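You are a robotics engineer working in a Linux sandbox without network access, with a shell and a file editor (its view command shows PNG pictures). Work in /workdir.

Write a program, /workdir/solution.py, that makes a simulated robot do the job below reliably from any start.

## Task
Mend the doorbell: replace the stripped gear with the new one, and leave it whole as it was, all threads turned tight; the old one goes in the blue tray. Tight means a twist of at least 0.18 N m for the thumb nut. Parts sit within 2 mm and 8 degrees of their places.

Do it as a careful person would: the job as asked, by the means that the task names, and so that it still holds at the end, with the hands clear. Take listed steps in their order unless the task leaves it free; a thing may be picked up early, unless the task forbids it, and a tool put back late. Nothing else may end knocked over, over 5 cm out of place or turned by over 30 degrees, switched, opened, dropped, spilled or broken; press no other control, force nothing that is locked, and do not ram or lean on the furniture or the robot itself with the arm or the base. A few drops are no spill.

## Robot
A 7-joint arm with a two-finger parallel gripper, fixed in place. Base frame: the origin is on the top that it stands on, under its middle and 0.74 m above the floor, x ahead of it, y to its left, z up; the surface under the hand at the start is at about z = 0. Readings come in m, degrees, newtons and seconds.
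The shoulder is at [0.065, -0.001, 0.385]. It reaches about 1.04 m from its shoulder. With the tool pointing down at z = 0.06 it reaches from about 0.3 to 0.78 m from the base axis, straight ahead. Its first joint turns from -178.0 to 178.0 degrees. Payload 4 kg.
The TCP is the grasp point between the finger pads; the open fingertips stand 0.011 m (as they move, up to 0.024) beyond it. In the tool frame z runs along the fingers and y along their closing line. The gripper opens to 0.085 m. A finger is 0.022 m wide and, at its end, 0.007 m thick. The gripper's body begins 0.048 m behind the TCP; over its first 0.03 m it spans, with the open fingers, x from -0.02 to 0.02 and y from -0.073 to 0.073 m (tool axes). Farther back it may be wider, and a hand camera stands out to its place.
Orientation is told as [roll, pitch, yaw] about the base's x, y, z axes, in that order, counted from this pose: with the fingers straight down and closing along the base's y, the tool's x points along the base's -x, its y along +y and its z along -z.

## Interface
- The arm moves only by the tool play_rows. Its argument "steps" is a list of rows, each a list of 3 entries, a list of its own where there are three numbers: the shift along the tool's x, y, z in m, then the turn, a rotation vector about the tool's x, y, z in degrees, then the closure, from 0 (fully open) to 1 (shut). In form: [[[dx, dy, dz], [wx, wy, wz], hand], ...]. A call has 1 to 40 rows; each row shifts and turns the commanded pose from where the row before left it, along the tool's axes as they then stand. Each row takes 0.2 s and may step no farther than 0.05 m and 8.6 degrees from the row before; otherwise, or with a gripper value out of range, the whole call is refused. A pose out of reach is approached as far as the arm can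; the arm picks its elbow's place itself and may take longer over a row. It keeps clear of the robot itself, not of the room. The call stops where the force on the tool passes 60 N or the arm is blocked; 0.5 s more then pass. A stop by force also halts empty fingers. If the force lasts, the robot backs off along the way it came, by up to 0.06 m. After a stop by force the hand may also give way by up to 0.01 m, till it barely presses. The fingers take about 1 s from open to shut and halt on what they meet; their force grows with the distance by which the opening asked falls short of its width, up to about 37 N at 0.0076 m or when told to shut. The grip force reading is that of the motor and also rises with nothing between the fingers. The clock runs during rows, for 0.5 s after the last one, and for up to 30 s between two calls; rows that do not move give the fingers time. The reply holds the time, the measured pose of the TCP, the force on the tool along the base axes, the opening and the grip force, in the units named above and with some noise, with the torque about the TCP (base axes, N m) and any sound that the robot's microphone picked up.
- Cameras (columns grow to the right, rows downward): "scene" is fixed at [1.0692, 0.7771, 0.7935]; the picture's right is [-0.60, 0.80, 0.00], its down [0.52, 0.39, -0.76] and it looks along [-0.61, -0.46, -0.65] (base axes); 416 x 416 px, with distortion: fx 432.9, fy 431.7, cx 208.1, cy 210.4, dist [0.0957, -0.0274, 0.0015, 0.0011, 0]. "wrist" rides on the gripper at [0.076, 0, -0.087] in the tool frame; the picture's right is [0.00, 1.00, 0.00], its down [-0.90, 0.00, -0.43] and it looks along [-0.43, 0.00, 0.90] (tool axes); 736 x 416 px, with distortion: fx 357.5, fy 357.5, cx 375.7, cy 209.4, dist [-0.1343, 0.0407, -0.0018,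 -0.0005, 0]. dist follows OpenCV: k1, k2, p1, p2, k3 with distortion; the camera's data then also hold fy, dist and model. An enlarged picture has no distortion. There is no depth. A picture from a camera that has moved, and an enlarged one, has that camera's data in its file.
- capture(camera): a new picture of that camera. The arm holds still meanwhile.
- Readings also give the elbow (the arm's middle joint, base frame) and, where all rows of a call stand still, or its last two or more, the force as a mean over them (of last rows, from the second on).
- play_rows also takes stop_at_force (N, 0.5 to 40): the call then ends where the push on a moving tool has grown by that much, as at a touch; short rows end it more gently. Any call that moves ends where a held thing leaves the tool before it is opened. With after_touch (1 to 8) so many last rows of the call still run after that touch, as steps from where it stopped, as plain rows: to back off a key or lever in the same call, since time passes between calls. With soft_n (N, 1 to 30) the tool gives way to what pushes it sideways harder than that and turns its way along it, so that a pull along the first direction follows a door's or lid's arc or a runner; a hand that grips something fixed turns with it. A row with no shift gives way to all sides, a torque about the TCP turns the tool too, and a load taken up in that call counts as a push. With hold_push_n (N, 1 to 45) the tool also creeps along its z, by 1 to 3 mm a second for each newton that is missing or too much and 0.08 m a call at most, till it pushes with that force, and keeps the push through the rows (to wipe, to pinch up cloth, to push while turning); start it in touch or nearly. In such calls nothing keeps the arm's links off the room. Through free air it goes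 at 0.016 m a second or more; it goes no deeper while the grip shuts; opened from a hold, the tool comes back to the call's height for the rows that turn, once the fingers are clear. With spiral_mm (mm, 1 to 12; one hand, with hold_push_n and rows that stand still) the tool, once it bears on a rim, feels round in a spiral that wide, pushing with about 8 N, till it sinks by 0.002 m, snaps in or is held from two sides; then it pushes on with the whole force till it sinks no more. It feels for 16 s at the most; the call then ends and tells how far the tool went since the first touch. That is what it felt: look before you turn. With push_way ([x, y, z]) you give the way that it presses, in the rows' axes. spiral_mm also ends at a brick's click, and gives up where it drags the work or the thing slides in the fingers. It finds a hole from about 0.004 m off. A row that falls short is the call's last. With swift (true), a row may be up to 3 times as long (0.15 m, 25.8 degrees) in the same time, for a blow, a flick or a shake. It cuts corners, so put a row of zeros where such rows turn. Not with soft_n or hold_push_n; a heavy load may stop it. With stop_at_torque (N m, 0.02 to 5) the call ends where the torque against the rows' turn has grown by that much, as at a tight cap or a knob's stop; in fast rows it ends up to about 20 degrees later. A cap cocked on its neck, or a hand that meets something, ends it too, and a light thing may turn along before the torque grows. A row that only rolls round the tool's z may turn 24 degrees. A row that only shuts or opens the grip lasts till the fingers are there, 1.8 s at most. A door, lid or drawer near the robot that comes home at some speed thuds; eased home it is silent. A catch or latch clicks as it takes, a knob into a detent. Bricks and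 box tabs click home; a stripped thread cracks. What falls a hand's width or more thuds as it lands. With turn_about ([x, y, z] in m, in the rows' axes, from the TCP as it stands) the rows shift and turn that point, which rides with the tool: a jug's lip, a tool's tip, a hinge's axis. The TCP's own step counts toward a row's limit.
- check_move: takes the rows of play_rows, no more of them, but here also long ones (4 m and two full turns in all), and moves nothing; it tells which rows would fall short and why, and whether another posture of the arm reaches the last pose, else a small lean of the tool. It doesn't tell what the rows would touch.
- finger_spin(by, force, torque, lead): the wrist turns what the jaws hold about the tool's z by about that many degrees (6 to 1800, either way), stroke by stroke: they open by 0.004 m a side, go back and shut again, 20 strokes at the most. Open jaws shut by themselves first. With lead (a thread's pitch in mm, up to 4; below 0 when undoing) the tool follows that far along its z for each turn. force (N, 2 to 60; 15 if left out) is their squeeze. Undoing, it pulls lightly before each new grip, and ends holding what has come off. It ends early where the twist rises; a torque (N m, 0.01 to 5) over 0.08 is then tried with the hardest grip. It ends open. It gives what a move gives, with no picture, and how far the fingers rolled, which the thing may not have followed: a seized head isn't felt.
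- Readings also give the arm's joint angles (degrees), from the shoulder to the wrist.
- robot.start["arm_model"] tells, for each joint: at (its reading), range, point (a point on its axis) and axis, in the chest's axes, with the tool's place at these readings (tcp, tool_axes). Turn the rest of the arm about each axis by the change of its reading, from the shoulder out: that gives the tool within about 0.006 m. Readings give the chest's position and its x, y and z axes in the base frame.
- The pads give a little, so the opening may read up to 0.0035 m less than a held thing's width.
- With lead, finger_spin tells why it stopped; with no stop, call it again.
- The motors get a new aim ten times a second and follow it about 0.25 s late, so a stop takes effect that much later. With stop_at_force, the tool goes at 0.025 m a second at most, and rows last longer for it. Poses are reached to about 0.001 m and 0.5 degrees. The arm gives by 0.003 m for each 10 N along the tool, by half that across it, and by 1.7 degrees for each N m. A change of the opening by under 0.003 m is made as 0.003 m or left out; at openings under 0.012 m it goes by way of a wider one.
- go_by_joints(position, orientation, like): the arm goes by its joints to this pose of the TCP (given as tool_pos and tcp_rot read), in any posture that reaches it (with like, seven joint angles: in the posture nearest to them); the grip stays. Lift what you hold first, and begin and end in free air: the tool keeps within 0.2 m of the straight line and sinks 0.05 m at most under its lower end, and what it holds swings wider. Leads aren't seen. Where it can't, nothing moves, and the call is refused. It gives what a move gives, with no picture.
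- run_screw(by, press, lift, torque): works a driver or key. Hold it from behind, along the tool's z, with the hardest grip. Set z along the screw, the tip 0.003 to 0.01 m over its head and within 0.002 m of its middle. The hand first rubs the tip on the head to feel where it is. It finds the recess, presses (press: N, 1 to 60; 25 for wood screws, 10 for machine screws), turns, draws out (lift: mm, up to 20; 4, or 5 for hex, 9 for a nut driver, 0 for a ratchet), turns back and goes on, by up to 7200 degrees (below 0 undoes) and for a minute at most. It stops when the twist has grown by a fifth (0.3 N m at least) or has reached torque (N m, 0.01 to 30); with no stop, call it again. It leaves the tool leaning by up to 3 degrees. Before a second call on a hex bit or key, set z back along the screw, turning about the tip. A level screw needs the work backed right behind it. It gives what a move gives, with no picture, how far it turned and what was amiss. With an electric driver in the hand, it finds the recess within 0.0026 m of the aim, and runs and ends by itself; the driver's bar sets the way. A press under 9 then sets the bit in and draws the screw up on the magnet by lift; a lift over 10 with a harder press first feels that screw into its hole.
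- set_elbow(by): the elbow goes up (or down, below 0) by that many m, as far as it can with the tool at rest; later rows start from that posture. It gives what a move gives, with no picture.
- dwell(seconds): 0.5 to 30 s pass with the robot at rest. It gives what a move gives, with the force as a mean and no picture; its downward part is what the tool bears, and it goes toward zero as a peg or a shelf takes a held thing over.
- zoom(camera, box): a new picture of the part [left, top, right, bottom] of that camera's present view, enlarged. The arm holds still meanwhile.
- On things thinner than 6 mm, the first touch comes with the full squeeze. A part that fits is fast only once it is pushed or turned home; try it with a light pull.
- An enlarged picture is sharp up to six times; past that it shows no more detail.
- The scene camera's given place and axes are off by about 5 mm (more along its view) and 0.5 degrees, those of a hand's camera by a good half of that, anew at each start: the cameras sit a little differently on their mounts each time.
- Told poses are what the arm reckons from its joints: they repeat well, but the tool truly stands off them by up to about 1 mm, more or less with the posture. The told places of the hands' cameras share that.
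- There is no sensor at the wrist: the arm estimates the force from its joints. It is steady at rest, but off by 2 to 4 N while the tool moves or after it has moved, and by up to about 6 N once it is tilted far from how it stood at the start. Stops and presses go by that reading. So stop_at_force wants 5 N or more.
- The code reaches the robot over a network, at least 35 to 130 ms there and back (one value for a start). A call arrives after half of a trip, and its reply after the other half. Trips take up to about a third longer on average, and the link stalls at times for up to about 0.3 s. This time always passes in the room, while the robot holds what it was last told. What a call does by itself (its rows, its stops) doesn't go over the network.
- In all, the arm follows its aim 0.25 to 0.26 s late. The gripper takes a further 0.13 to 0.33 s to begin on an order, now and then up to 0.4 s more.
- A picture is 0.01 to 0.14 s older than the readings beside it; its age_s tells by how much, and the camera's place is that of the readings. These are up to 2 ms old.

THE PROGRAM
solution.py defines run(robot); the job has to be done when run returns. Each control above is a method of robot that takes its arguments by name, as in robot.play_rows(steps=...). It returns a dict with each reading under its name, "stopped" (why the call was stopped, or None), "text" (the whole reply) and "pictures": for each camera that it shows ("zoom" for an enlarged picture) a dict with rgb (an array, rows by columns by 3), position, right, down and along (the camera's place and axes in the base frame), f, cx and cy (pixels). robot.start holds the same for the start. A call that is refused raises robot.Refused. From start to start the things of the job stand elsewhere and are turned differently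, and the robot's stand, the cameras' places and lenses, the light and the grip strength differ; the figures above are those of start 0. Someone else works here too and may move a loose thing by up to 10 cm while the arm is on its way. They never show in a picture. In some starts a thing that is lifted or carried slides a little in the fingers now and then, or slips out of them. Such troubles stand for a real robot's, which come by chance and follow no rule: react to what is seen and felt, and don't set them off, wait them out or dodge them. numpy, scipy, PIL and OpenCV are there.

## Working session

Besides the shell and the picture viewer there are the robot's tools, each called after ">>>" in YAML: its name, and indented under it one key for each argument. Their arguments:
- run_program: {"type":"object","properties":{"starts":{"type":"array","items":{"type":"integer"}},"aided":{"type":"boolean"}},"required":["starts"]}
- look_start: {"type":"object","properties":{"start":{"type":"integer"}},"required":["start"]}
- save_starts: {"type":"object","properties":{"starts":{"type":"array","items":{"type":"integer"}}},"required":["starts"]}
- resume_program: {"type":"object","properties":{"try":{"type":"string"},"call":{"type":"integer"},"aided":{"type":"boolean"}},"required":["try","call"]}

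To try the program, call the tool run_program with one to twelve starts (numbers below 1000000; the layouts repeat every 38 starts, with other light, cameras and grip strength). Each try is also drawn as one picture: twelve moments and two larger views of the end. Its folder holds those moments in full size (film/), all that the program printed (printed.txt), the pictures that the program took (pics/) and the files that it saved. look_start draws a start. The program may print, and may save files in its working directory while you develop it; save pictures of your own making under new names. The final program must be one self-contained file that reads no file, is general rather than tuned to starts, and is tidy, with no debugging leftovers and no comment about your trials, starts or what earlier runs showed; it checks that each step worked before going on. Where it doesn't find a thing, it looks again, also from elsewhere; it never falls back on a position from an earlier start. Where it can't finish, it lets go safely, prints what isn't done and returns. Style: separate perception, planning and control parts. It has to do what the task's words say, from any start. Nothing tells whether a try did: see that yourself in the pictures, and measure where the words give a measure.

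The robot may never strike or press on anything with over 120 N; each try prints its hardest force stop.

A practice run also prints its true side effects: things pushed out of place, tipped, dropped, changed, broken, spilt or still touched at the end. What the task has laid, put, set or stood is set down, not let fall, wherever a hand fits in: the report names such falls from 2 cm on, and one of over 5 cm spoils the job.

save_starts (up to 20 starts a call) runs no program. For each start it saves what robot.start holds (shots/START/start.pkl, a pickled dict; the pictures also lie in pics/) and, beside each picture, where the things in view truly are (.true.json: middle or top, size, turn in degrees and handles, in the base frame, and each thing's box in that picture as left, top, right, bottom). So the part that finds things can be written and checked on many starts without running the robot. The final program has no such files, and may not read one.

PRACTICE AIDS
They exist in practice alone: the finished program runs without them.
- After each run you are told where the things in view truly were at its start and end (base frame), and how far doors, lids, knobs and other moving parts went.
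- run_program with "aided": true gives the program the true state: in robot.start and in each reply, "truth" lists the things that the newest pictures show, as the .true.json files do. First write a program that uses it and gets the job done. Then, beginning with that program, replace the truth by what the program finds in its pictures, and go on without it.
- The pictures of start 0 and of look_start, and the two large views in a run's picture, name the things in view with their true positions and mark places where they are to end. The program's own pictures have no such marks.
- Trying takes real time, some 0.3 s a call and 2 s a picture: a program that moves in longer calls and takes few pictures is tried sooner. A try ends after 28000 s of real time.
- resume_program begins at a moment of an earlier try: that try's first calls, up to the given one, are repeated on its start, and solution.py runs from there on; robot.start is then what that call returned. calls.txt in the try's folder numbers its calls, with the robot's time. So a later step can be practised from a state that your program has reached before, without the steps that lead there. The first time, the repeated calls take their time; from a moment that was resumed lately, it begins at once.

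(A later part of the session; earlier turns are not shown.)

```bash
cd /workdir && cat dev/src/20_perception*
```

```text
# ---------------------------------------------------------------------------------------------
# Perception
# ---------------------------------------------------------------------------------------------

CELL = 0.003        # of a map of the table
SURE = 0.075        # the least score at which a fitted outline is taken for the part
FAIRLY_SURE = 0.05  # in each of several views


def sample(image, pixels):
    pixels = pixels.astype(np.float32)
    return cv2.remap(image, pixels[..., 0], pixels[..., 1], cv2.INTER_LINEAR)


class View:
    """A picture with its camera; mount corrects the camera's place, along its own axes."""

    def __init__(self, picture, mount=(0, 0, 0), opening=None):
        self.rgb = np.asarray(picture["rgb"])
        self.axes = np.array([picture["right"], picture["down"], picture["along"]], float)
        self.origin = np.array(picture["position"], float) + np.array(mount) @ self.axes
        self.focal = np.array([picture["f"], picture.get("fy", picture["f"])], float)
        self.middle = np.array([picture["cx"], picture["cy"]], float)
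        self.dist = picture.get("dist")
        self.opening = opening      # of the fingers, where they are in the picture
        self._edges = {}

    def slopes(self, points):
        local = (np.asarray(points) - self.origin) @ self.axes.T
        depth = np.maximum(local[..., 2], 1e-3)
        return local[..., 0] / depth, local[..., 1] / depth

    def project(self, points):
        x, y = self.slopes(points)
        if self.dist is not None:
            k1, k2, p1, p2, k3 = self.dist
            r2 = np.minimum(x * x + y * y, 2.5)
            gain = 1 + r2 * (k1 + r2 * (k2 + r2 * k3))
            x, y = (x * gain + 2 * p1 * x * y + p2 * (r2 + 2 * x * x),
                    y * gain + p1 * (r2 + 2 * y * y) + 2 * p2 * x * y)
        return np.stack([x, y], -1) * self.focal + self.middle

    def shows(self, points):
        """Which points lie in the picture and clear of the fingers."""
        size = np.array(self.rgb.shape[1::-1])
        shown = (np.abs(self.project(points) - size / 2) < size / 2 - 2).all(-1)
        if self.opening is not None:
            x, y = self.slopes(points)
            shown &= (y < 0.04) | (np.abs(x) < 4 * (self.opening - 0.02))
        return shown

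    def hues(self):
        """Warmth, yellow against purple, and brightness, each as a log ratio."""
        smooth = cv2.GaussianBlur(self.rgb.astype(np.float32), (0, 0), 1.0)
        red, green, blue = cv2.split(np.log(smooth + 4))
        return np.dstack([red - blue, green - (red + blue) / 2, (red + green + blue) / 3])

    def edges(self, blur):
        """The strength of edges, times the cosine and sine of twice their normal's angle."""
        blur = round(1.25 ** round(math.log(max(blur, 1), 1.25)), 1)
        if blur not in self._edges:
            image = cv2.GaussianBlur(np.log(self.rgb.astype(np.float32) + 25), (0, 0), blur)
            gx = cv2.Sobel(image, cv2.CV_32F, 1, 0) * (blur / 8)
            gy = cv2.Sobel(image, cv2.CV_32F, 0, 1) * (blur / 8)
            xx, yy, xy = (gx * gx).sum(2), (gy * gy).sum(2), (gx * gy).sum(2)
            field = np.dstack([xx - yy, 2 * xy]) / ((xx + yy + 1e-4) ** 0.75)[..., None]
            self._edges[blur] = field - cv2.GaussianBlur(field, (0, 0), 4 * blur)
        return self._edges[blur]

    def outline(self, shape, middle, R):
        return shape.outline((self.origin - middle) @ R + shape.middle)

    def support(self, shape, places, R, step):
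        """How well the picture bears out the shape, turned by R, with its middle at each place."""
        middle = places.mean(0)
        rows = self.outline(shape, middle, R)
        rows = rows[::max(1, round(len(rows) * step / 0.2))]
        points = middle + (rows[:, :3] - shape.middle) @ R.T
        pixels, onward = self.project([points, points + 1e-4 * rows[:, 3:] @ R.T])
        angle = 2 * np.arctan2(onward[:, 0] - pixels[:, 0], pixels[:, 1] - onward[:, 1])
        depths = (places - self.origin) @ self.axes[2]
        centres = self.project(places)
        layout = np.vstack([(pixels - self.project(middle)).ravel(), np.tile(np.eye(2), len(rows))])
        spots = np.float32(np.c_[depths.mean() / depths, centres]) @ np.float32(layout)
        blur = 0.6 * max(step, 0.00025) * self.focal[0] / depths.mean()
        field = cv2.remap(self.edges(blur), spots.reshape(len(places), -1, 2), None, cv2.INTER_LINEAR)
        normals = np.float32(np.c_[np.cos(angle), np.sin(angle)])
        return field.reshape(len(places), -1) @ normals.ravel() / len(rows)


def steps(span, step):
    count = math.ceil(span / step - 1e-6)
    return np.arange(-count, count + 1) * step


def lattice(middle, step, shift, upward=UP, rise=0.0):
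    """Places round middle: a step apart to the side, and a step times upward apart in height."""
    sideways = np.stack(np.meshgrid(steps(shift, step), steps(shift, step), [0]), -1)
    heights = steps(rise / upward[2], step)[:, None] * upward
    return middle + (sideways.reshape(-1, 1, 3) + heights).reshape(-1, 3)


@dataclass(frozen=True)
class Matcher:
    """Lays a shape on the edges of some views. Its poses are those of the shape's middle.

    The shape is free to shift sideways, and may be free to rise along a way, to spin about its
    own z, and to tilt about hinges, which are ways in the base frame.
    """
    views: list
    shape: Shape
    upward: np.ndarray
    rises: bool
    spins: bool
    hinges: tuple

    def angle(self, step):
        """The turn that moves the shape's edges by about a step."""
        return math.degrees(step / self.shape.lever)

    def scan(self, places, turns, step, each=1):
        """Scores with their poses, best first, with so many for each of the turns."""
        found = []
        for R in turns:
            scores = np.mean([view.support(self.shape, places, R, step) for view in self.views], 0)
            found += [(float(scores[i]), Pose(places[i], R)) for i in np.argsort(-scores)[:each]]
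        return ranked(found)

    def distinct(self, found, step, most):
        poses = []
        for _, pose in found:
            if not any(np.linalg.norm(pose.p - other.p) < 2.5 * step
                       and np.abs(pose.R - other.R).max() * self.shape.lever < 2.5 * step
                       for other in poses):
                poses.append(pose)
            if len(poses) == most:
                break
        return poses

    def climb(self, pose, step):
        """Moves a pose uphill by a few steps; gives its new score and the new pose."""
        def look(pose, axis, angles):
            rise = 2 * step * self.upward[2] * self.rises
            turns = [turn_about(axis, angle) @ pose.R for angle in angles]
            return self.scan(lattice(pose.p, step, 2 * step, self.upward, rise), turns, step)[0]

        angles = steps(2, 1) * self.angle(step)
        for _ in range(2 if self.hinges else 1):
            for hinge in self.hinges:
                _, pose = look(pose, hinge, angles)
            score, pose = look(pose, pose.R[:, 2], angles if self.spins else [0])
        return score, pose

    def aligned(self, pose, step):
        """The matcher with each camera shifted a little, so that all views agree on the pose."""
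        places = lattice(pose.p, step, 0.003)
        views = [copy.copy(view) for view in self.views]
        for view in views:
            best = places[view.support(self.shape, places, pose.R, step).argmax()]
            view.origin = view.origin + pose.p - best
        return replace(self, views=views)

    def weighed(self, found):
        """The scores, raised for those poses that account for more edges, best first."""
        def weight(pose):
            return sum(len(view.outline(self.shape, pose.p, pose.R)) for view in self.views) ** 0.5

        return ranked((score * weight(pose), pose) for score, pose in found)

    def foot(self, pose):
        return Pose(pose.place(-self.shape.middle), pose.R)


def ranked(found):
    return sorted(found, key=lambda entry: -entry[0])


def best(fits):
    return max(fits, key=lambda entry: entry[1])


def fit(view, shape, guess, shift, spin=0.0, rise=0.0, tilt=0.0, hinges=()):
    """The pose near guess at which the shape lies best on the picture's edges, and its score.

    It may lie off by shift to the side, by rise in height, by spin about its own z, and by tilt
    about each of the hinges.
    """
    middle = guess.place(shape.middle)
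    ray = middle - view.origin
    matcher = Matcher([view], shape, 4 * ray / ray[2], rise > 0, spin > 0, tuple(hinges))
    step = min(0.0015, max(0.0007, shift / 16))
    turns = [guess.R @ turn("z", angle) for angle in steps(spin, matcher.angle(step))]
    for hinge in hinges:
        turns = [turn_about(hinge, angle) @ R
                 for angle in steps(tilt, 2 * matcher.angle(step)) for R in turns]
    found = matcher.scan(lattice(middle, step, shift, matcher.upward, rise), turns, step, 8)
    for most in (9, 3, 1, 1):
        poses = matcher.distinct(found, step, most)
        step /= 2
        found = ranked(matcher.climb(pose, step) for pose in poses)
    score, pose = found[0]
    return matcher.foot(pose), score


def attitudes(part, angle):
    """Turns that cover, so far apart, the ways in which a part may lie; a list for each lean."""
    leans = np.linspace(0, 180, 2 * round(90 / angle) + 1)
    rolls = {STRIKER: np.arange(0, 180, angle), PINION: (0, 22.5, 45, 67.5)}.get(part, (0,))
    if part.shape is GEAR_SHAPE:
        leans, rolls = leans[leans < 91], (0, 7.5, 15)
    if part is STRIKER:
        leans = leans[np.abs(leans - 90) > 45]
    return [[turn_about(at(heading(way), 0), lean) @ turn("z", roll) for roll in rolls
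             for way in np.linspace(0, 360, max(1, round(360 * heading(lean)[1] / angle)), False)]
            for lean in leans]


def locate(views, part, point):
    """The pose of a part that lies in any way at a point or over it, and its worst view's score."""
    step, angle = (0.002, 10) if part.radius > 0.03 else (0.0015, 15)
    matcher = Matcher(views, part.shape, 1.5 * UP, True, part.symmetry > 0, tuple(np.eye(3)[:2]))
    places = lattice(point + 0.013 * UP, step, 8 * step, matcher.upward, 0.017)
    seeds = [seed for turns in attitudes(part, angle)
             for seed in matcher.distinct(matcher.scan(places, turns, step, 4), step, 4)]
    seeds = matcher.weighed(matcher.climb(seed, step / 2) for seed in seeds)

    def polish(pose):
        for fine in (0.0008, 0.0005, 0.0003, 0.0002):
            score, pose = matcher.aligned(pose, fine).climb(pose, fine)
        return score, pose

    _, pose = matcher.weighed(map(polish, matcher.distinct(seeds, step, 10)))[0]
    if part.symmetry == 90:     # the teeth repeat sooner than the whole, and the ends are much alike
        flips = (0, 180) if part is PINION else (180 * (pose.lean > 90),)
        turns = [turn("x", flip) @ turn("z", 7.5 * i) for flip in flips for i in range(12)]
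        _, pose = matcher.weighed(polish(Pose(pose.p, pose.R @ R)) for R in turns)[0]
    scores = [view.support(part.shape, pose.p[None], pose.R, 0.0002)[0]
              for view in matcher.aligned(pose, 0.0002).views]
    return matcher.foot(pose), min(scores)


def base_yaw(views, place):
    """How the bell's board is turned, from views of all of it."""
    matcher = Matcher(views, BASE, UP, False, True, ())
    turns = [turn("z", yaw) for yaw in range(0, 180, 2)]
    _, pose = matcher.scan(lattice(at(place, BASE.middle[2]), 0.002, 0.004), turns, 0.002)[0]
    return matcher.climb(pose, 0.001)[1].yaw


def solve_mount(views, poses, z):
    """From one thing at height z seen from all sides: its place, the mount's error, the misfit."""
    def misfit(x):
        return np.ravel([pose.p + x[2:] @ view.axes - at(x, z) for view, pose in zip(views, poses)])

    solution = least_squares(misfit, np.r_[poses[0].p[:2], 0, 0, 0])
    return solution.x[:2], solution.x[2:], float(np.abs(solution.fun).max())


def share(mask, inner, outer):
    """For each cell of a map, the mean of mask over the ring between these radii around it."""
    count = int(outer / CELL)
    distance = np.hypot(*np.mgrid[-count:count + 1, -count:count + 1]) * CELL
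    kernel = ((distance >= inner) & (distance <= outer)).astype(np.float32)
    return cv2.filter2D(mask.astype(np.float32), -1, kernel / kernel.sum(),
                        borderType=cv2.BORDER_CONSTANT)


class Grid:
    """The cells of a square map."""

    def __init__(self, centre, half):
        self.line = steps(half, CELL)
        self.centre = np.array(centre[:2], float)
        self.xy = np.stack(np.meshgrid(self.line, self.line), -1) + self.centre

    def plane(self, z):
        return np.dstack([self.xy, np.full(self.xy.shape[:2], z)])

    def distance(self, place):
        return np.linalg.norm(self.xy - place[:2], axis=-1)

    def read(self, values, points):
        index = np.rint((points[..., :2] - self.xy[0, 0]) / CELL).astype(int)
        index = np.clip(index, 0, len(self.line) - 1)
        return values[index[..., 1], index[..., 0]]

    def peaks(self, score, least, spacing, most=3):
        score, found = score.copy(), []
        while len(found) < most and score.max() > least:
            found.append(self.xy[np.unravel_index(score.argmax(), score.shape)])
            score[self.distance(found[-1]) < spacing] = -1
        return found


def spot_bell(view):
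    """The likely places of the bell in a wide view, best first: a brass disc on brown wood."""
    grid = Grid((0, 0), 0.9)
    warm, yellow, _ = cv2.split(view.hues())
    common = np.percentile(yellow, 75)
    masks = (yellow > common + 0.08, (yellow < common - 0.04) & (warm > np.percentile(warm, 75)))
    brass, brown = (sample(mask.astype(np.float32), view.project(grid.plane(z)))
                    * view.shows(grid.plane(z)) for mask, z in zip(masks, (0.05, 0.02)))
    score = share(brass, 0, 0.05) - share(brass, 0.07, 0.11)
    score *= np.sqrt(np.maximum(share(brown, 0.06, 0.10), 0) + 0.02)
    return grid.peaks(score * (grid.distance((0, 0)) < 0.85), 0.25, 0.1)


COLOURS = {     # by hues taken relative to those of the table
    "table": lambda warm, yellow, bright: (np.abs(warm) < 0.17) & (np.abs(yellow) < 0.04)
    & (bright > -0.8) & (bright < 0.45),
    "paper": lambda warm, yellow, bright: (warm < -0.2) & (warm > -0.6) & (yellow > -0.08)
    & (bright > -0.25),
    "steel": lambda warm, yellow, bright: (warm < -0.14) & (warm > -0.65) & (bright > -0.42),
    "brass": lambda warm, yellow, bright: yellow > 0.06,
    "brown": lambda warm, yellow, bright: (warm > 0.03) & (np.abs(yellow) < 0.06) & (bright < -0.6),
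    "red": lambda warm, yellow, bright: (yellow < -0.25) & (warm > 0.2),
    "blue": lambda warm, yellow, bright: warm < -0.58,
}


def table_hues(view, bell):
    """The hues of the bare table: those of most of what lies round the bell."""
    points = np.array([[at(bell + radius * heading(angle), 0) for angle in range(0, 360, 3)]
                       for radius in (0.12, 0.14, 0.16)])
    return np.median(sample(view.hues(), view.project(points))[view.shows(points)], axis=0)


class Mosaic:
    """Views from the hand's camera, laid on a map of the table."""

    def __init__(self, views, wood, centre, half):
        self.views = views
        self.grid = Grid(centre, half)
        self.hues = []
        for view in views:
            hues = view.hues() - wood
            table = COLOURS["table"](hues[..., 0], hues[..., 1], 0)
            if table.any():
                hues[..., 2] -= np.median(hues[..., 2][table])
            self.hues.append(hues)

    def seen(self, z=0.0):
        return np.any([view.shows(self.grid.plane(z)) for view in self.views], axis=0)

    def coloured(self, colour, z=0.0):
        """For each cell at this height, the share of its views in which it has this colour."""
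        points = self.grid.plane(z)
        hits, looks = np.zeros((2, *points.shape[:2]), np.float32)
        for view, hues in zip(self.views, self.hues):
            shown = view.shows(points)
            mask = COLOURS[colour](*cv2.split(hues)).astype(np.float32)
            hits += sample(mask, view.project(points)) * shown
            looks += shown
        return hits / np.maximum(looks, 1)

    def spot(self, part, z, allowed):
        """The likely places of a part with its middle at height z, best first."""
        mask = self.coloured(part.colour, z) * allowed
        core = min(part.radius, 0.018) if part is not GONG else part.radius
        score = share(mask, 0, core) - share(mask, part.radius + 0.008, part.radius + 0.02)
        return self.grid.peaks(score, 0.2, part.radius + 0.015, 4)

    def best_box(self, maps, half, yaws):
        """The pose and score of the best match; maps(x, y) gives pairs of a map and its mask."""
        line = steps(half, CELL)
        cells = np.stack(np.meshgrid(line, line), -1)
        best, pose = -math.inf, None
        for yaw in yaws:
            score = sum(cv2.filter2D(values, -1, mask / mask.sum(), borderType=cv2.BORDER_CONSTANT)
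                        for values, mask in maps(cells @ heading(yaw), cells @ heading(yaw + 90)))
            if score.max() > best:
                best = float(score.max())
                pose = Pose.flat(self.grid.xy.reshape(-1, 2)[score.argmax()], 0, yaw)
        return pose, best

    def tray(self):
        """The tray's likeliest pose, and a score that is 1 where all of it is seen."""
        z = 0.8 * TRAY_RIM
        blue = (2 * self.coloured("blue", z) - 1) * self.seen(z)

        def maps(x, y):
            beyond = np.maximum(np.abs(x) - TRAY_SIZE[0] / 2, np.abs(y) - TRAY_SIZE[1] / 2)
            return (blue, beyond < 0), (-np.maximum(blue, 0), (beyond > 0) & (beyond < 0.015))

        return self.best_box(maps, 0.11, range(0, 180, 3))

    def leaflet(self):
        """The middle of the leaflet's front edge, with y pointing back; None where there's none."""
        table = self.coloured("table")
        sheet = cv2.morphologyEx(self.coloured("paper"), cv2.MORPH_CLOSE, np.ones((15, 15))) - table
        half = SHEET_WIDTH / 2

        def maps(x, y):
            behind = (np.abs(x) < half) & (y > 0) & (y < 0.05)
            before = (np.abs(x) < half) & (y > -0.03) & (y < 0)
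            ends = (np.abs(np.abs(x) - half) < 0.03) & (y > 0.002) & (y < 0.014)
            return (sheet, behind), (table, before), (table, ends & ~behind), (-table, ends & behind)

        pose, score = self.best_box(maps, half + 0.05, range(0, 360, 2))
        return pose if score > 1.5 else None
```

```bash
cd /workdir && cat dev/x8.py; cat dev/shim.py; cut -c1-220 runs/035_start38/log.txt | head -80
```

```text
def run(robot):
    job=Job(robot); arm=job.arm; job.survey(); part=NEW_GEAR
    _sh=Arm.shut
    def shut(s,w):
        z=low_corner(s.pose)[2]; ok=_sh(s,w); print(f'c{z*1e3:.1f}/{low_corner(s.pose)[2]*1e3:.1f} F{s.reply["ft_force"][2]:.0f} w{s.width*1e3:.1f}',end=' '); return ok
    Arm.shut=shut
    for err,more in ((0,0),(0.0025,0),(-0.0025,0),(0,1),(0.002,1),(-0.002,1)):
        global FULL_STRETCH
        FULL_STRETCH=0.708-0.045*more
        try: pose,grasp=job.find(part)
        except Failure as f: print('nofind'); break
        p2=pose.shifted(at(err*heading(outward(pose.p)),0)); t=grasp.tool(p2)
        print(f'[t{tilt_of(t):.0f} e{err*1e3:.0f}',end=' ')
        try: ok=job.pick(part,p2,grasp)
        except Mishap as m: ok='slip'
        print(ok,end='] ')
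        if arm.held:
            arm.feel(-UP,t,6,0.008); arm.open(0.05); job.room.parts[part]=pose
        job.rise()


# ---- development shim (not part of the final program)
import pickle as _pk, time as _tm, traceback as _tb
_LOG=open('log.txt','w'); _N=[0]; _LAST={}
_pr0=print
def _log(*a): _pr0(*a,file=_LOG,flush=True)
_KN={'stopped','text','time','tool_pos','tcp_rot','ft_force','ft_torque','gripper_width','grasp_force','joint angles','elbow','chest position','chest axes','pictures','truth','mean force',"joints allow a turn about the tool's z of",'arm_model'}
_SEEN={}; _FIRST={}
def _truth(r):
    for t in r.get('truth') or []:
        if 'yaw' not in t or 'tilt' not in t or 'foot_top_z' not in t or t['name'] in('scrap','maple block','walnut strip'): continue
        k=(tuple(t['centre']),t['yaw'],t['tilt'],t['foot_top_z'][0]); _LAST[t['name']]=t; _FIRST.setdefault(t['name'],t)
        if _SEEN.get(t['name'])!=k: _SEEN[t['name']]=k; _log('        TRUE',t['name'],*k)
class _Proxy:
    def __init__(s,r): s._r=r; s.start=r.start; s.Refused=r.Refused; _truth(r.start)
    def __getattr__(s,name):
        f=getattr(s._r,name)
        def g(**kw):
            r=f(**kw); _N[0]+=1
            import sys; fr=sys._getframe(1); st=[]
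            while fr and fr.f_code.co_name not in('run','_run'): st.append(fr.f_code.co_name); fr=fr.f_back
            k={a:(len(b) if a=='steps' else b) for a,b in kw.items() if a!='box'}
            if name in('zoom','capture'): _log(_N[0],name,'/'.join(st[::-1][-4:]))
            else: _log(_N[0],'/'.join(x for x in st[::-1][-5:] if x!='play'),*[f'{a[:12]}={b}' for a,b in k.items()],'t',r['time'],r['tool_pos'],r['tcp_rot'],'F',r['ft_force'],'Tz',r['ft_torque'][2],'w',r['gripper_width'],'j3',round(r['joint angles'][2]),'j7',round(r['joint angles'][6]),('STOP '+r['stopped'][:200]) if r['stopped'] else '',{a:r[a] for a in r if a not in _KN and not a.startswith('stopped')} or '')
            _truth(r); return r
        return g
_fit0=fit; _loc0=locate
def _note(kind,view,shape,pose,score,t0,extra=''):
    part=[p for p in (NUT,GONG,STRIKER,PINION,NEW_GEAR) if p.shape is shape][0]; nm=part.name.split()[-1]
    ts=[t for n,t in _LAST.items() if nm in n]; e=''; c=part.middle(pose)
    if ts:
        t=min(ts,key=lambda t:apart(t['centre'],c)); e=f"ERR {np.round((c-t['centre'])*1e3,1)} yaw {wrap(pose.yaw-t['yaw'],part.symmetry or 1):.1f} truetilt {t['tilt']}"
    _log(f'    {kind} {nm} {np.round(pose.p,4)} yaw {pose.yaw:.1f} lean {pose.lean:.1f} score {score:.3f} {extra} cpu {_tm.process_time()-t0:.1f}',e)
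    im=view.rgb[:,:,::-1].copy(); rows=shape.outline((view.origin-pose.p)@pose.R)
    for u,v in view.project(pose.place(rows[:,:3])): cv2.circle(im,(int(round(u)),int(round(v))),1,(0,255,0),-1)
    cv2.putText(im,f'{_N[0]} {nm} {score:.3f}',(5,20),0,0.7,(0,255,255),2); cv2.imwrite(f'fit_{_N[0]:03d}.jpg',im)
def fit(view,shape,guess,*a,**k):
    t0=_tm.process_time(); pose,score=_fit0(view,shape,guess,*a,**k); _note('FIT',view,shape,pose,score,t0,f'd {np.round((pose.p-guess.p)*1e3,1)}'); return pose,score
def locate(views,part,middle):
    t0=_tm.process_time(); pose,score=_loc0(views,part,middle); _note('LOC',views[-1],part.shape,pose,score,t0,f'from {np.round(middle,3)}')
    _pk.dump(dict(views=[{k:v for k,v in vars(v).items() if k!='_edges'} for v in views],name=part.name,middle=middle+0.022*UP,truth=dict(_LAST)),open(f'loc_{_N[0]:03d}.pkl','wb')); return pose,score
_pg0=plan_grasp
def plan_grasp(room,part,pose,*a):
    t0=_tm.process_time(); g=_pg0(room,part,pose,*a)
    if g: tl=g.tool(pose); _log(f'    GRASP {part.name} lean {pose.lean:.0f} w {g.width} grip {g.grip} plain {g.plain} tilt {tilt_of(tl):.0f} rest {np.round(resting_tilt(part,g.hold))} wt {wrist_turn(tl):.0f} cpu {_tm.process_time()-t0:.1f}')
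    else: _log('    GRASP none',part.name)
    return g
def print(*a,**k): _pr0(*[str(x).replace('Held up, as the ','').replace(' out of the fingers','') for x in a],**{'end':' ',**k}); _log('    SAY',*a)
_run=run
def run(robot):
    try: _run(_Proxy(robot))
    except Exception: _log(_tb.format_exc()); _pr0(_tb.format_exc()[-600:])
    _pk.dump((_FIRST,_LAST),open('truth.pkl','wb'))
        TRUE new gear (0.798, 0.232, 0.004) -127.0 0 0.0
        TRUE brass gong (0.59, 0.41, 0.059) -180.0 0 0.036
        TRUE thumb nut (0.59, 0.41, 0.094) -180.0 0 0.082
        TRUE leaflet (0.495, 0.161, 0.133) 176.0 0 0.0
        TRUE blue tray (0.36, 0.39, 0.013) 176.0 0 0.0
1 look_round/stances/travel/move steps=7 t 2.9 [0.5685, 0.3868, 0.3311] [0.1, 0.0, 1.2] F [1.6, 1.2, -0.6] Tz 0.09 w 0.0852 j3 -28 j7 135  
2 capture survey/find_bell/look_round/wide
3 look_round/stances/travel/move steps=9 t 5.6 [0.5689, 0.3869, 0.3306] [-0.2, 0.0, -70.5] F [0.9, 1.6, 1.9] Tz 0.02 w 0.0852 j3 -16 j7 67  
4 capture survey/find_bell/look_round/wide
5 look_round/stances/travel/move steps=9 t 8.2 [0.5685, 0.3873, 0.3309] [-0.3, 0.1, -142.7] F [-0.1, -0.1, 0.3] Tz 0.0 w 0.0852 j3 -2 j7 -1  
6 capture survey/find_bell/look_round/wide
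7 look_round/stances/travel/move steps=9 t 10.7 [0.5691, 0.3869, 0.3306] [-0.1, 0.0, 145.0] F [0.6, -0.2, 1.1] Tz -0.05 w 0.0852 j3 11 j7 -68  
8 capture survey/find_bell/look_round/wide
9 look_round/stances/travel/move steps=9 t 13.4 [0.5685, 0.3871, 0.331] [-0.2, 0.0, 73.2] F [1.4, 0.6, 0.9] Tz -0.17 w 0.0852 j3 24 j7 -136  
10 capture survey/find_bell/look_round/wide
11 measure_nut/stances/travel/move steps=6 t 20.4 [0.592, 0.4108, 0.1459] [-0.3, 0.2, 92.6] F [0.0, -0.2, 0.9] Tz -0.2 w 0.0852 j3 18 j7 -117  
12 zoom survey/measure_nut/close
13 measure_nut/stances/travel/move steps=17 t 25.3 [0.5915, 0.4111, 0.1455] [0.0, -0.2, -142.3] F [0.7, 0.3, 0.3] Tz -0.11 w 0.0852 j3 -6 j7 -3  
14 zoom survey/measure_nut/close
15 measure_nut/stances/travel/move steps=17 t 29.4 [0.5912, 0.4105, 0.1446] [0.2, 0.0, -17.1] F [1.0, 0.4, 0.9] Tz 0.11 w 0.0852 j3 -29 j7 113  
16 zoom survey/measure_nut/close
    FIT nut [0.5864 0.4105 0.0877] yaw -0.7 lean 0.0 score 0.181 d [-4.6 -0.5  5.7] cpu 0.2 ERR [-3.6  0.5  6.1] yaw -0.7 truetilt 0
    FIT nut [0.5913 0.4086 0.0883] yaw -0.0 lean 0.0 score 0.182 d [ 0.3 -2.4  6.3] cpu 0.2 ERR [ 1.3 -1.4  6.8] yaw 0.0 truetilt 0
    FIT nut [0.59   0.4133 0.0877] yaw -0.2 lean 0.0 score 0.212 d [-1.   2.3  5.7] cpu 0.2 ERR [0.  3.3 6.1] yaw -0.2 truetilt 0
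17 look_round/stances/travel/move steps=4 t 31.5 [0.5919, 0.4104, 0.1708] [0.3, -0.1, 1.7] F [1.3, 1.0, 0.7] Tz -0.28 w 0.0852 j3 -33 j7 131  
18 capture guesses/search/look_round/wide
19 look_round/stances/travel/move steps=10 t 34.3 [0.5912, 0.4112, 0.1703] [0.0, -0.1, -70.3] F [0.5, 0.8, 0.8] Tz -0.08 w 0.0852 j3 -20 j7 64  
20 capture guesses/search/look_round/wide
21 look_round/stances/travel/move steps=10 t 37.1 [0.5913, 0.4109, 0.1705] [0.0, -0.3, -142.4] F [0.3, 0.1, 0.1] Tz -0.1 w 0.0852 j3 -6 j7 -2  
22 capture guesses/search/look_round/wide
23 look_round/stances/travel/move steps=10 t 39.8 [0.5914, 0.4111, 0.1693] [0.0, -0.1, 145.8] F [0.1, -0.4, -0.4] Tz 0.02 w 0.0852 j3 8 j7 -68  
24 capture guesses/search/look_round/wide
25 look_round/stances/travel/move steps=10 t 42.5 [0.5916, 0.4111, 0.1706] [0.0, -0.1, 73.5] F [1.4, 1.1, -0.3] Tz -0.21 w 0.0852 j3 22 j7 -135  
26 capture guesses/search/look_round/wide
27 inspect/stances/travel/move steps=7 t 45.0 [0.6957, 0.2069, 0.2399] [0.4, -0.2, 78.2] F [-0.2, -0.3, 1.5] Tz -0.02 w 0.0852 j3 21 j7 -112  
28 zoom find/guesses/inspect/close
29 inspect/stances/travel/move steps=16 t 48.9 [0.6877, 0.2033, 0.2696] [0.3, 0.2, -161.7] F [0.4, 0.7, 1.6] Tz -0.13 w 0.0852 j3 -1 j7 0  
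30 zoom find/guesses/inspect/close
31 inspect/stances/travel/move steps=16 t 52.8 [0.6951, 0.2066, 0.2391] [0.2, -0.1, -41.8] F [0.6, 0.5, 1.2] Tz 0.1 w 0.0852 j3 -23 j7 112  
32 zoom find/guesses/inspect/close
    LOC gear [0.7976 0.2323 0.0021] yaw 52.9 lean 0.8 score 0.142 from [0.789 0.237 0.004] cpu 10.6 ERR [-0.4  0.3  2.1] yaw -0.1 truetilt 0
    GRASP new gear lean 0 w 0.0355 grip 326.25 plain False tilt 20 rest [20.  0.] wt 2 cpu 0.6
33 find/travel/move steps=18 t 68.5 [0.7769, 0.2243, 0.0838] [0.0, 19.9, -161.2] F [1.6, 1.3, -0.8] Tz -0.1 w 0.0852 j3 2 j7 4  
34 find/open steps=1 t 69.9 [0.7767, 0.2249, 0.0844] [0.1, 19.9, -161.0] F [1.6, 1.7, 0.0] Tz -0.13 w 0.0491 j3 2 j7 4  
35 zoom find/sight/close
    FIT gear [0.7976 0.2318 0.    ] yaw 53.0 lean 0.0 score 0.211 d [ 0.  -0.5  0. ] cpu 0.1 ERR [-0.4 -0.2  0. ] yaw 0.0 truetilt 0
    SAY [t20 e0
36 pick/settle/move steps=1 t 70.9 [0.7768, 0.2247, 0.0845] [0.1, 19.9, -160.6] F [0.4, 0.8, -0.5] Tz -0.1 w 0.0491 j3 1 j7 4  
37 pick/feel steps=16 stop_at_forc=8 t 74.7 [0.7959, 0.2316, 0.0274] [0.1, 19.9, -160.5] F [-0.3, 1.5, 0.5] Tz 0.08 w 0.0491 j3 1 j7 4  
38 pick/feel steps=3 stop_at_forc=6 t 76.1 [0.7966, 0.2316, 0.0244] [0.0, 19.9, -160.5] F [-1.4, 1.6, 2.1] Tz 0.09 w 0.0491 j3 1 j7 4 STOP stopped in row 3: the force on the tool changed by as much as was asked; the comm
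39 pick/move steps=1 t 76.9 [0.7964, 0.2314, 0.025] [0.1, 19.9, -160.5] F [-0.9, 1.7, 0.9] Tz 0.02 w 0.0491 j3 1 j7 4  
40 pick/shut/shut steps=1 t 78.3 [0.7961, 0.2318, 0.0263] [0.0, 20.1, -160.6] F [0.9, 1.4, 1.6] Tz -0.06 w 0.0352 j3 1 j7 4  
        TRUE new gear (0.797, 0.232, 0.004) -127.0 0 0.0
    SAY c-0.8/0.5 F2 w35.2
41 zoom pick/sight/close
    FIT gear [0.7974 0.2325 0.    ] yaw 52.9 lean 0.0 score 0.194 d [-0.2  0.7  0. ] cpu 0.1 ERR [0.4 0.5 0. ] yaw -0.1 truetilt 0
42 pick/feel steps=15 stop_at_forc=12 t 82.2 [0.7955, 0.2309, 0.0845] [0.0, 20.0, -160.5] F [0.7, 0.9, -1.5] Tz -0.28 w 0.0352 j3 1 j7 4  
        TRUE new gear (0.797, 0.231, 0.062) -127.0 0 0.058
    SAY True
43 feel steps=17 stop_at_forc=6 t 86.3 [0.7963, 0.2308, 0.0263] [0.0, 20.1, -160.6] F [0.9, 0.3, -0.3] Tz 0.01 w 0.0352 j3 1 j7 4 STOP stopped in row 17: the force on the tool changed by as much as was asked; the command
        TRUE new gear (0.797, 0.231, 0.004) -127.0 0 0.0
44 open steps=1 t 87.7 [0.7959, 0.2313, 0.0262] [0.0, 20.0, -160.6] F [1.4, 0.1, 0.0] Tz 0.01 w 0.05 j3 1 j7 4  
45 rise/move steps=2 t 88.8 [0.7746, 0.2241, 0.0823] [0.0, 20.0, -160.6] F [0.8, 1.8, -0.9] Tz -0.29 w 0.05 j3 1 j7 4  
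    GRASP new gear lean 0 w 0.0355 grip 326.25 plain False tilt 20 rest [20.  0.] wt 2 cpu 0.3
46 find/travel/move steps=3 t 90.3 [0.7765, 0.2243, 0.0845] [0.0, 20.1, -160.6] F [0.7, 0.6, -0.2] Tz -0.28 w 0.05 j3 1 j7 4  
47 find/open steps=1 t 91.1 [0.7764, 0.2242, 0.0843] [0.0, 20.0, -160.6] F [0.6, 0.7, -0.2] Tz -0.3 w 0.05 j3 1 j7 4  
48 zoom find/sight/close
    FIT gear [0.7967 0.2318 0.    ] yaw 52.9 lean 0.0 score 0.211 d [-0.9 -0.   0. ] cpu 0.1 ERR [-0.3  0.8  0. ] yaw -0.1 truetilt 0
    SAY [t20 e2
49 pick/settle/move steps=1 t 92.1 [0.7775, 0.2253, 0.0845] [0.0, 20.0, -161.0] F [0.1, 0.5, -0.1] Tz -0.2 w 0.05 j3 1 j7 4  
50 pick/feel steps=16 stop_at_forc=8 t 95.9 [0.7972, 0.2318, 0.0274] [0.0, 20.0, -161.1] F [-0.8, 0.7, 0.1] Tz -0.09 w 0.05 j3 1 j7 4  
51 pick/feel steps=2 stop_at_forc=6 t 97.3 [0.7977, 0.2318, 0.0241] [0.0, 20.0, -161.1] F [0.4, -0.1, 0.6] Tz -0.01 w 0.05 j3 1 j7 4 STOP stopped in row 2: the force on the tool changed by as much as was asked; the comma
52 pick/move steps=1 t 98.1 [0.7976, 0.2317, 0.0249] [0.0, 20.0, -161.1] F [0.1, -0.1, -0.8] Tz -0.05 w 0.05 j3 1 j7 4  
53 pick/shut/shut steps=1 t 100.0 [0.7972, 0.2326, 0.0263] [0.0, 20.2, -161.0] F [1.2, 1.8, 1.5] Tz -0.1 w 0.0352 j3 1 j7 4  
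        TRUE new gear (0.796, 0.232, 0.004) -127.0 0 0.0
    SAY c-0.9/0.4 F2 w35.2
54 zoom pick/sight/close
    FIT gear [0.7964 0.2324 0.    ] yaw 52.9 lean 0.0 score 0.192 d [-2.7 -0.1  0. ] cpu 0.1 ERR [0.4 0.4 0. ] yaw -0.1 truetilt 0
55 pick/feel steps=15 stop_at_forc=12 t 103.8 [0.7976, 0.2324, 0.0845] [0.0, 20.1, -161.1] F [0.1, 0.9, 0.8] Tz -0.18 w 0.0352 j3 1 j7 3  
        TRUE new gear (0.797, 0.232, 0.062) -127.0 0 0.058
```

```bash
cd /workdir && grep -nE "FIT|LOC|GRASP|SAY|TRUE new" runs/035_start38/log.txt | cut -c1-200 | tail -50
```

```text
46:    FIT gear [0.7976 0.2318 0.    ] yaw 53.0 lean 0.0 score 0.211 d [ 0.  -0.5  0. ] cpu 0.1 ERR [-0.4 -0.2  0. ] yaw 0.0 truetilt 0
47:    SAY [t20 e0
53:        TRUE new gear (0.797, 0.232, 0.004) -127.0 0 0.0
54:    SAY c-0.8/0.5 F2 w35.2
56:    FIT gear [0.7974 0.2325 0.    ] yaw 52.9 lean 0.0 score 0.194 d [-0.2  0.7  0. ] cpu 0.1 ERR [0.4 0.5 0. ] yaw -0.1 truetilt 0
58:        TRUE new gear (0.797, 0.231, 0.062) -127.0 0 0.058
59:    SAY True
61:        TRUE new gear (0.797, 0.231, 0.004) -127.0 0 0.0
64:    GRASP new gear lean 0 w 0.0355 grip 326.25 plain False tilt 20 rest [20.  0.] wt 2 cpu 0.3
68:    FIT gear [0.7967 0.2318 0.    ] yaw 52.9 lean 0.0 score 0.211 d [-0.9 -0.   0. ] cpu 0.1 ERR [-0.3  0.8  0. ] yaw -0.1 truetilt 0
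69:    SAY [t20 e2
75:        TRUE new gear (0.796, 0.232, 0.004) -127.0 0 0.0
76:    SAY c-0.9/0.4 F2 w35.2
78:    FIT gear [0.7964 0.2324 0.    ] yaw 52.9 lean 0.0 score 0.192 d [-2.7 -0.1  0. ] cpu 0.1 ERR [0.4 0.4 0. ] yaw -0.1 truetilt 0
80:        TRUE new gear (0.797, 0.232, 0.062) -127.0 0 0.058
81:    SAY True
83:        TRUE new gear (0.798, 0.231, 0.004) -127.0 0 0.0
86:    GRASP new gear lean 0 w 0.0355 grip 326.25 plain False tilt 20 rest [20.  0.] wt 2 cpu 0.3
90:    FIT gear [0.7975 0.2316 0.    ] yaw 52.7 lean 0.0 score 0.212 d [ 0.8 -0.2  0. ] cpu 0.1 ERR [-0.5  0.6  0. ] yaw -0.3 truetilt 0
91:    SAY [t20 e-2
97:    SAY c-0.7/0.5 F2 w35.2
99:    FIT gear [0.7981 0.2319 0.    ] yaw 52.6 lean 0.0 score 0.201 d [2.9 1.  0. ] cpu 0.1 ERR [0.1 0.9 0. ] yaw -0.4 truetilt 0
101:        TRUE new gear (0.798, 0.232, 0.062) -127.0 1 0.058
102:    SAY True
104:        TRUE new gear (0.799, 0.232, 0.004) -127.0 0 0.0
106:        TRUE new gear (0.798, 0.231, 0.004) -127.0 0 0.0
108:    GRASP none new gear
126:    LOC gear [0.7947 0.232  0.0078] yaw 52.7 lean 0.9 score 0.227 from [0.798 0.232 0.004] cpu 6.4 ERR [-3.2  1.   7.8] yaw -0.3 truetilt 0
127:    GRASP new gear lean 0 w 0.0355 grip 326.25 plain False tilt 20 rest [20.  0.] wt 1 cpu 0.1
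131:    FIT gear [0.7987 0.232  0.0078] yaw 52.7 lean 0.0 score 0.106 d [3.9 0.  0. ] cpu 0.1 ERR [0.7 1.  7.8] yaw -0.3 truetilt 0
132:    SAY [t20 e0
138:        TRUE new gear (0.801, 0.234, 0.004) -127.0 0 0.0
139:    SAY c5.9/9.0 F3 w0.0
141:        TRUE new gear (0.803, 0.225, 0.004) -127.0 0 0.0
142:    SAY False
144:    GRASP new gear lean 0 w 0.0355 grip 326.25 plain False tilt 20 rest [20.  0.] wt 2 cpu 0.3
147:    FIT gear [0.8035 0.2255 0.0078] yaw 53.0 lean 0.0 score 0.102 d [ 4.8 -6.5  0. ] cpu 0.1 ERR [0.5 0.5 7.8] yaw -0.0 truetilt 0
148:    SAY [t20 e2
154:    SAY c-0.8/0.5 F1 w35.2
156:    FIT gear [0.8049 0.2269 0.0078] yaw 53.0 lean 0.0 score 0.056 d [-0.5  0.8  0. ] cpu 0.1 ERR [1.9 1.9 7.8] yaw -0.0 truetilt 0
158:        TRUE new gear (0.802, 0.225, 0.062) -127.0 0 0.058
159:    SAY True
161:        TRUE new gear (0.802, 0.224, 0.004) -127.0 0 0.0
164:    GRASP new gear lean 0 w 0.0355 grip 326.25 plain False tilt 20 rest [20.  0.] wt 2 cpu 0.4
168:    FIT gear [0.8024 0.2246 0.0078] yaw 53.0 lean 0.0 score 0.108 d [-1.1 -1.   0. ] cpu 0.1 ERR [0.4 0.6 7.8] yaw -0.0 truetilt 0
169:    SAY [t20 e-2
173:        TRUE new gear (0.805, 0.226, 0.004) -128.0 0 0.0
174:    SAY c4.1/7.7 F3 w0.0
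176:        TRUE new gear (0.805, 0.226, 0.004) -127.0 0 0.0
177:    SAY False
```

```bash
cd /workdir && grep -nE "pick/|SAY" runs/035_start91/log.txt | cut -c1-200 | sed -n 1,70p
```

```text
47:    SAY [t30 e0
48:36 pick/settle/move steps=1 t 65.2 [0.7407, 0.4169, 0.084] [-0.1, 29.9, -134.4] F [-0.5, 0.1, -0.9] Tz -0.19 w 0.0491 j3 17 j7 48  
49:37 pick/feel steps=17 stop_at_forc=8 t 69.1 [0.7635, 0.4411, 0.0264] [-0.1, 29.9, -134.3] F [0.5, 0.5, -1.6] Tz -0.1 w 0.0491 j3 19 j7 42  
50:38 pick/feel steps=2 stop_at_forc=6 t 70.5 [0.7638, 0.4414, 0.0236] [0.0, 30.0, -134.3] F [0.1, 1.0, -0.7] Tz -0.17 w 0.0491 j3 19 j7 42 STOP stopped in row 2: the force on the tool changed by as m
51:39 pick/move steps=1 t 71.2 [0.7633, 0.4412, 0.0239] [-0.1, 29.9, -134.4] F [0.0, 1.4, -1.4] Tz -0.19 w 0.0491 j3 19 j7 42  
52:40 pick/shut/shut steps=1 t 73.1 [0.764, 0.4412, 0.0254] [0.1, 30.0, -134.3] F [0.0, 0.7, 0.9] Tz -0.27 w 0.0353 j3 19 j7 42  
54:    SAY c-2.0/-0.5 F1 w35.3
55:41 zoom pick/sight/close
57:42 pick/feel steps=15 stop_at_forc=12 t 76.8 [0.7639, 0.4415, 0.0831] [0.1, 30.1, -134.3] F [0.3, 0.4, -2.0] Tz -0.14 w 0.0353 j3 20 j7 40  
59:    SAY True
69:    SAY [t30 e2
70:49 pick/settle/move steps=1 t 87.8 [0.7418, 0.4193, 0.0845] [0.1, 29.9, -134.1] F [1.0, 0.4, -0.6] Tz -0.36 w 0.05 j3 15 j7 46  
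71:50 pick/feel steps=17 stop_at_forc=8 t 91.7 [0.7657, 0.4442, 0.0257] [0.0, 29.9, -134.2] F [0.7, 0.1, 1.2] Tz 0.09 w 0.05 j3 18 j7 40  
72:51 pick/feel steps=2 stop_at_forc=6 t 93.0 [0.7665, 0.444, 0.0235] [0.0, 29.9, -134.1] F [0.5, -0.3, 2.0] Tz 0.1 w 0.05 j3 18 j7 40 STOP stopped in row 2: the force on the tool changed by as much a
73:52 pick/move steps=1 t 93.8 [0.7658, 0.4438, 0.0239] [0.0, 29.9, -134.2] F [1.9, 0.8, 0.8] Tz 0.1 w 0.05 j3 17 j7 40  
74:53 pick/shut/shut steps=1 t 95.1 [0.7662, 0.4442, 0.0252] [-0.1, 30.0, -134.2] F [1.0, 1.1, 1.8] Tz -0.01 w 0.0353 j3 17 j7 40  
76:    SAY c-2.0/-0.7 F2 w35.3
77:54 zoom pick/sight/close
79:55 pick/feel steps=15 stop_at_forc=12 t 98.9 [0.7661, 0.4444, 0.0837] [0.0, 30.0, -134.1] F [0.0, -0.1, -2.0] Tz 0.0 w 0.0353 j3 18 j7 38  
81:    SAY True
91:    SAY [t30 e-2
92:62 pick/settle/move steps=1 t 110.0 [0.7392, 0.4173, 0.0829] [0.0, 29.9, -133.8] F [0.6, 1.4, -0.1] Tz -0.21 w 0.05 j3 12 j7 45  
93:63 pick/feel steps=17 stop_at_forc=8 t 113.9 [0.7615, 0.4411, 0.0268] [0.0, 29.8, -133.8] F [0.7, -0.1, 0.6] Tz -0.12 w 0.05 j3 15 j7 40  
94:64 pick/feel steps=2 stop_at_forc=6 t 114.9 [0.762, 0.4415, 0.0233] [0.0, 30.0, -133.8] F [-1.0, -1.1, 4.6] Tz -0.03 w 0.05 j3 14 j7 40  
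95:65 pick/move steps=1 t 115.6 [0.762, 0.4415, 0.0233] [0.0, 30.0, -133.8] F [-1.1, -1.1, 4.5] Tz -0.02 w 0.05 j3 14 j7 40  
96:66 pick/shut/shut steps=1 t 117.2 [0.7626, 0.4426, 0.0251] [0.0, 30.5, -133.8] F [-1.4, -0.7, 5.4] Tz -0.16 w 0.0353 j3 14 j7 41  
98:    SAY c-2.6/-0.7 F5 w35.3
99:67 zoom pick/sight/close
101:68 pick/feel steps=16 stop_at_forc=12 t 121.2 [0.7613, 0.4411, 0.0807] [0.0, 30.2, -133.8] F [1.1, 0.4, -1.4] Tz -0.14 w 0.0353 j3 15 j7 39  
103:69 pick/feel steps=15 stop_at_forc=8 t 124.7 [0.7623, 0.4417, 0.0253] [0.0, 30.4, -133.8] F [1.0, 1.5, 2.1] Tz -0.29 w 0.0353 j3 14 j7 41  
105:70 pick/open steps=1 t 125.9 [0.7611, 0.4413, 0.0234] [-0.2, 29.9, -133.9] F [-0.6, 0.6, 2.0] Tz -0.19 w 0.0497 j3 15 j7 40  
106:    SAY False
112:    SAY [t40 e0
113:74 pick/settle/move steps=1 t 131.1 [0.7267, 0.407, 0.0843] [0.0, 40.0, -133.8] F [1.1, -0.1, -1.8] Tz -0.02 w 0.05 j3 -13 j7 67  
114:75 pick/feel steps=20 stop_at_forc=8 t 135.7 [0.7605, 0.4424, 0.0263] [0.0, 40.0, -133.7] F [0.0, 0.4, -0.7] Tz 0.01 w 0.05 j3 -5 j7 64  
115:76 pick/feel steps=3 stop_at_forc=6 t 137.2 [0.7612, 0.4428, 0.0227] [0.0, 40.3, -133.7] F [0.9, 1.3, 0.5] Tz -0.05 w 0.05 j3 -6 j7 64 STOP stopped in row 3: the force on the tool changed by as mu
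116:77 pick/move steps=1 t 138.0 [0.7608, 0.4426, 0.0231] [0.0, 40.2, -133.7] F [1.3, 1.3, 0.0] Tz 0.03 w 0.05 j3 -6 j7 64  
117:78 pick/shut/shut steps=1 t 139.6 [0.761, 0.4424, 0.0245] [-0.1, 40.3, -133.7] F [0.4, 1.1, 2.4] Tz -0.05 w 0.0353 j3 -6 j7 64  
119:    SAY c-1.9/-0.5 F2 w35.3
120:79 zoom pick/sight/close
123:80 pick/feel steps=15 stop_at_forc=12 t 143.5 [0.7614, 0.4436, 0.0832] [0.0, 40.3, -133.6] F [0.7, -0.2, -1.7] Tz -0.11 w 0.0353 j3 -2 j7 59  
125:    SAY True
136:    SAY [t40 e2
137:87 pick/settle/move steps=1 t 155.3 [0.7279, 0.4082, 0.0836] [0.1, 40.0, -133.0] F [0.1, -0.1, -2.0] Tz -0.07 w 0.05 j3 -14 j7 64  
138:88 pick/feel steps=19 stop_at_forc=8 t 159.8 [0.7613, 0.444, 0.0253] [0.1, 39.9, -133.0] F [-0.3, 0.9, -0.4] Tz -0.24 w 0.05 j3 -6 j7 61  
139:89 pick/feel steps=3 stop_at_forc=6 t 161.3 [0.7613, 0.4443, 0.0228] [0.1, 40.0, -133.1] F [1.3, 1.1, 0.5] Tz -0.25 w 0.05 j3 -6 j7 61 STOP stopped in row 3: the force on the tool changed by as mu
140:90 pick/move steps=1 t 162.3 [0.7609, 0.4443, 0.0234] [0.1, 39.9, -133.0] F [1.2, 0.9, -0.1] Tz -0.21 w 0.05 j3 -6 j7 61  
141:91 pick/shut/shut steps=1 t 164.1 [0.7612, 0.4447, 0.0243] [0.1, 40.0, -133.0] F [0.6, 1.2, 0.8] Tz -0.19 w 0.0353 j3 -6 j7 61  
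143:    SAY c-1.7/-0.8 F1 w35.3
144:92 zoom pick/sight/close
146:93 pick/feel steps=15 stop_at_forc=12 t 165.8 [0.7608, 0.4438, 0.044] [0.1, 40.0, -133.0] F [1.3, 0.6, -1.2] Tz -0.11 w 0.0 j3 -5 j7 60 STOP stopped in row 6: the held thing left the tool; the com
148:    SAY slip
173:    SAY [t40 e-2
174:115 pick/settle/move steps=1 t 208.2 [0.7258, 0.4064, 0.0818] [-0.2, 40.1, -131.9] F [0.8, 0.7, -0.5] Tz -0.08 w 0.05 j3 -15 j7 69  
175:116 pick/feel steps=19 stop_at_forc=8 t 212.6 [0.7571, 0.4423, 0.0247] [-0.2, 40.0, -131.9] F [0.0, 0.1, 1.4] Tz -0.1 w 0.05 j3 -8 j7 64  
176:117 pick/feel steps=2 stop_at_forc=6 t 213.8 [0.7576, 0.4421, 0.0228] [-0.1, 40.1, -131.9] F [0.7, 1.2, 0.7] Tz -0.01 w 0.05 j3 -8 j7 64 STOP stopped in row 2: the force on the tool changed by as 
177:118 pick/move steps=1 t 214.6 [0.7573, 0.4422, 0.0232] [-0.2, 40.0, -131.9] F [0.9, 1.3, 0.0] Tz 0.03 w 0.05 j3 -8 j7 63  
178:119 pick/shut/shut steps=1 t 215.9 [0.757, 0.4421, 0.0248] [-0.2, 40.1, -131.9] F [1.7, 1.4, 1.9] Tz 0.13 w 0.0353 j3 -9 j7 64  
180:    SAY c-1.9/-0.3 F2 w35.3
181:120 zoom pick/sight/close
183:121 pick/feel steps=15 stop_at_forc=12 t 219.7 [0.7579, 0.4427, 0.0833] [-0.1, 40.1, -131.8] F [0.8, 0.3, -1.8] Tz -0.19 w 0.0353 j3 -4 j7 59  
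185:    SAY True
```

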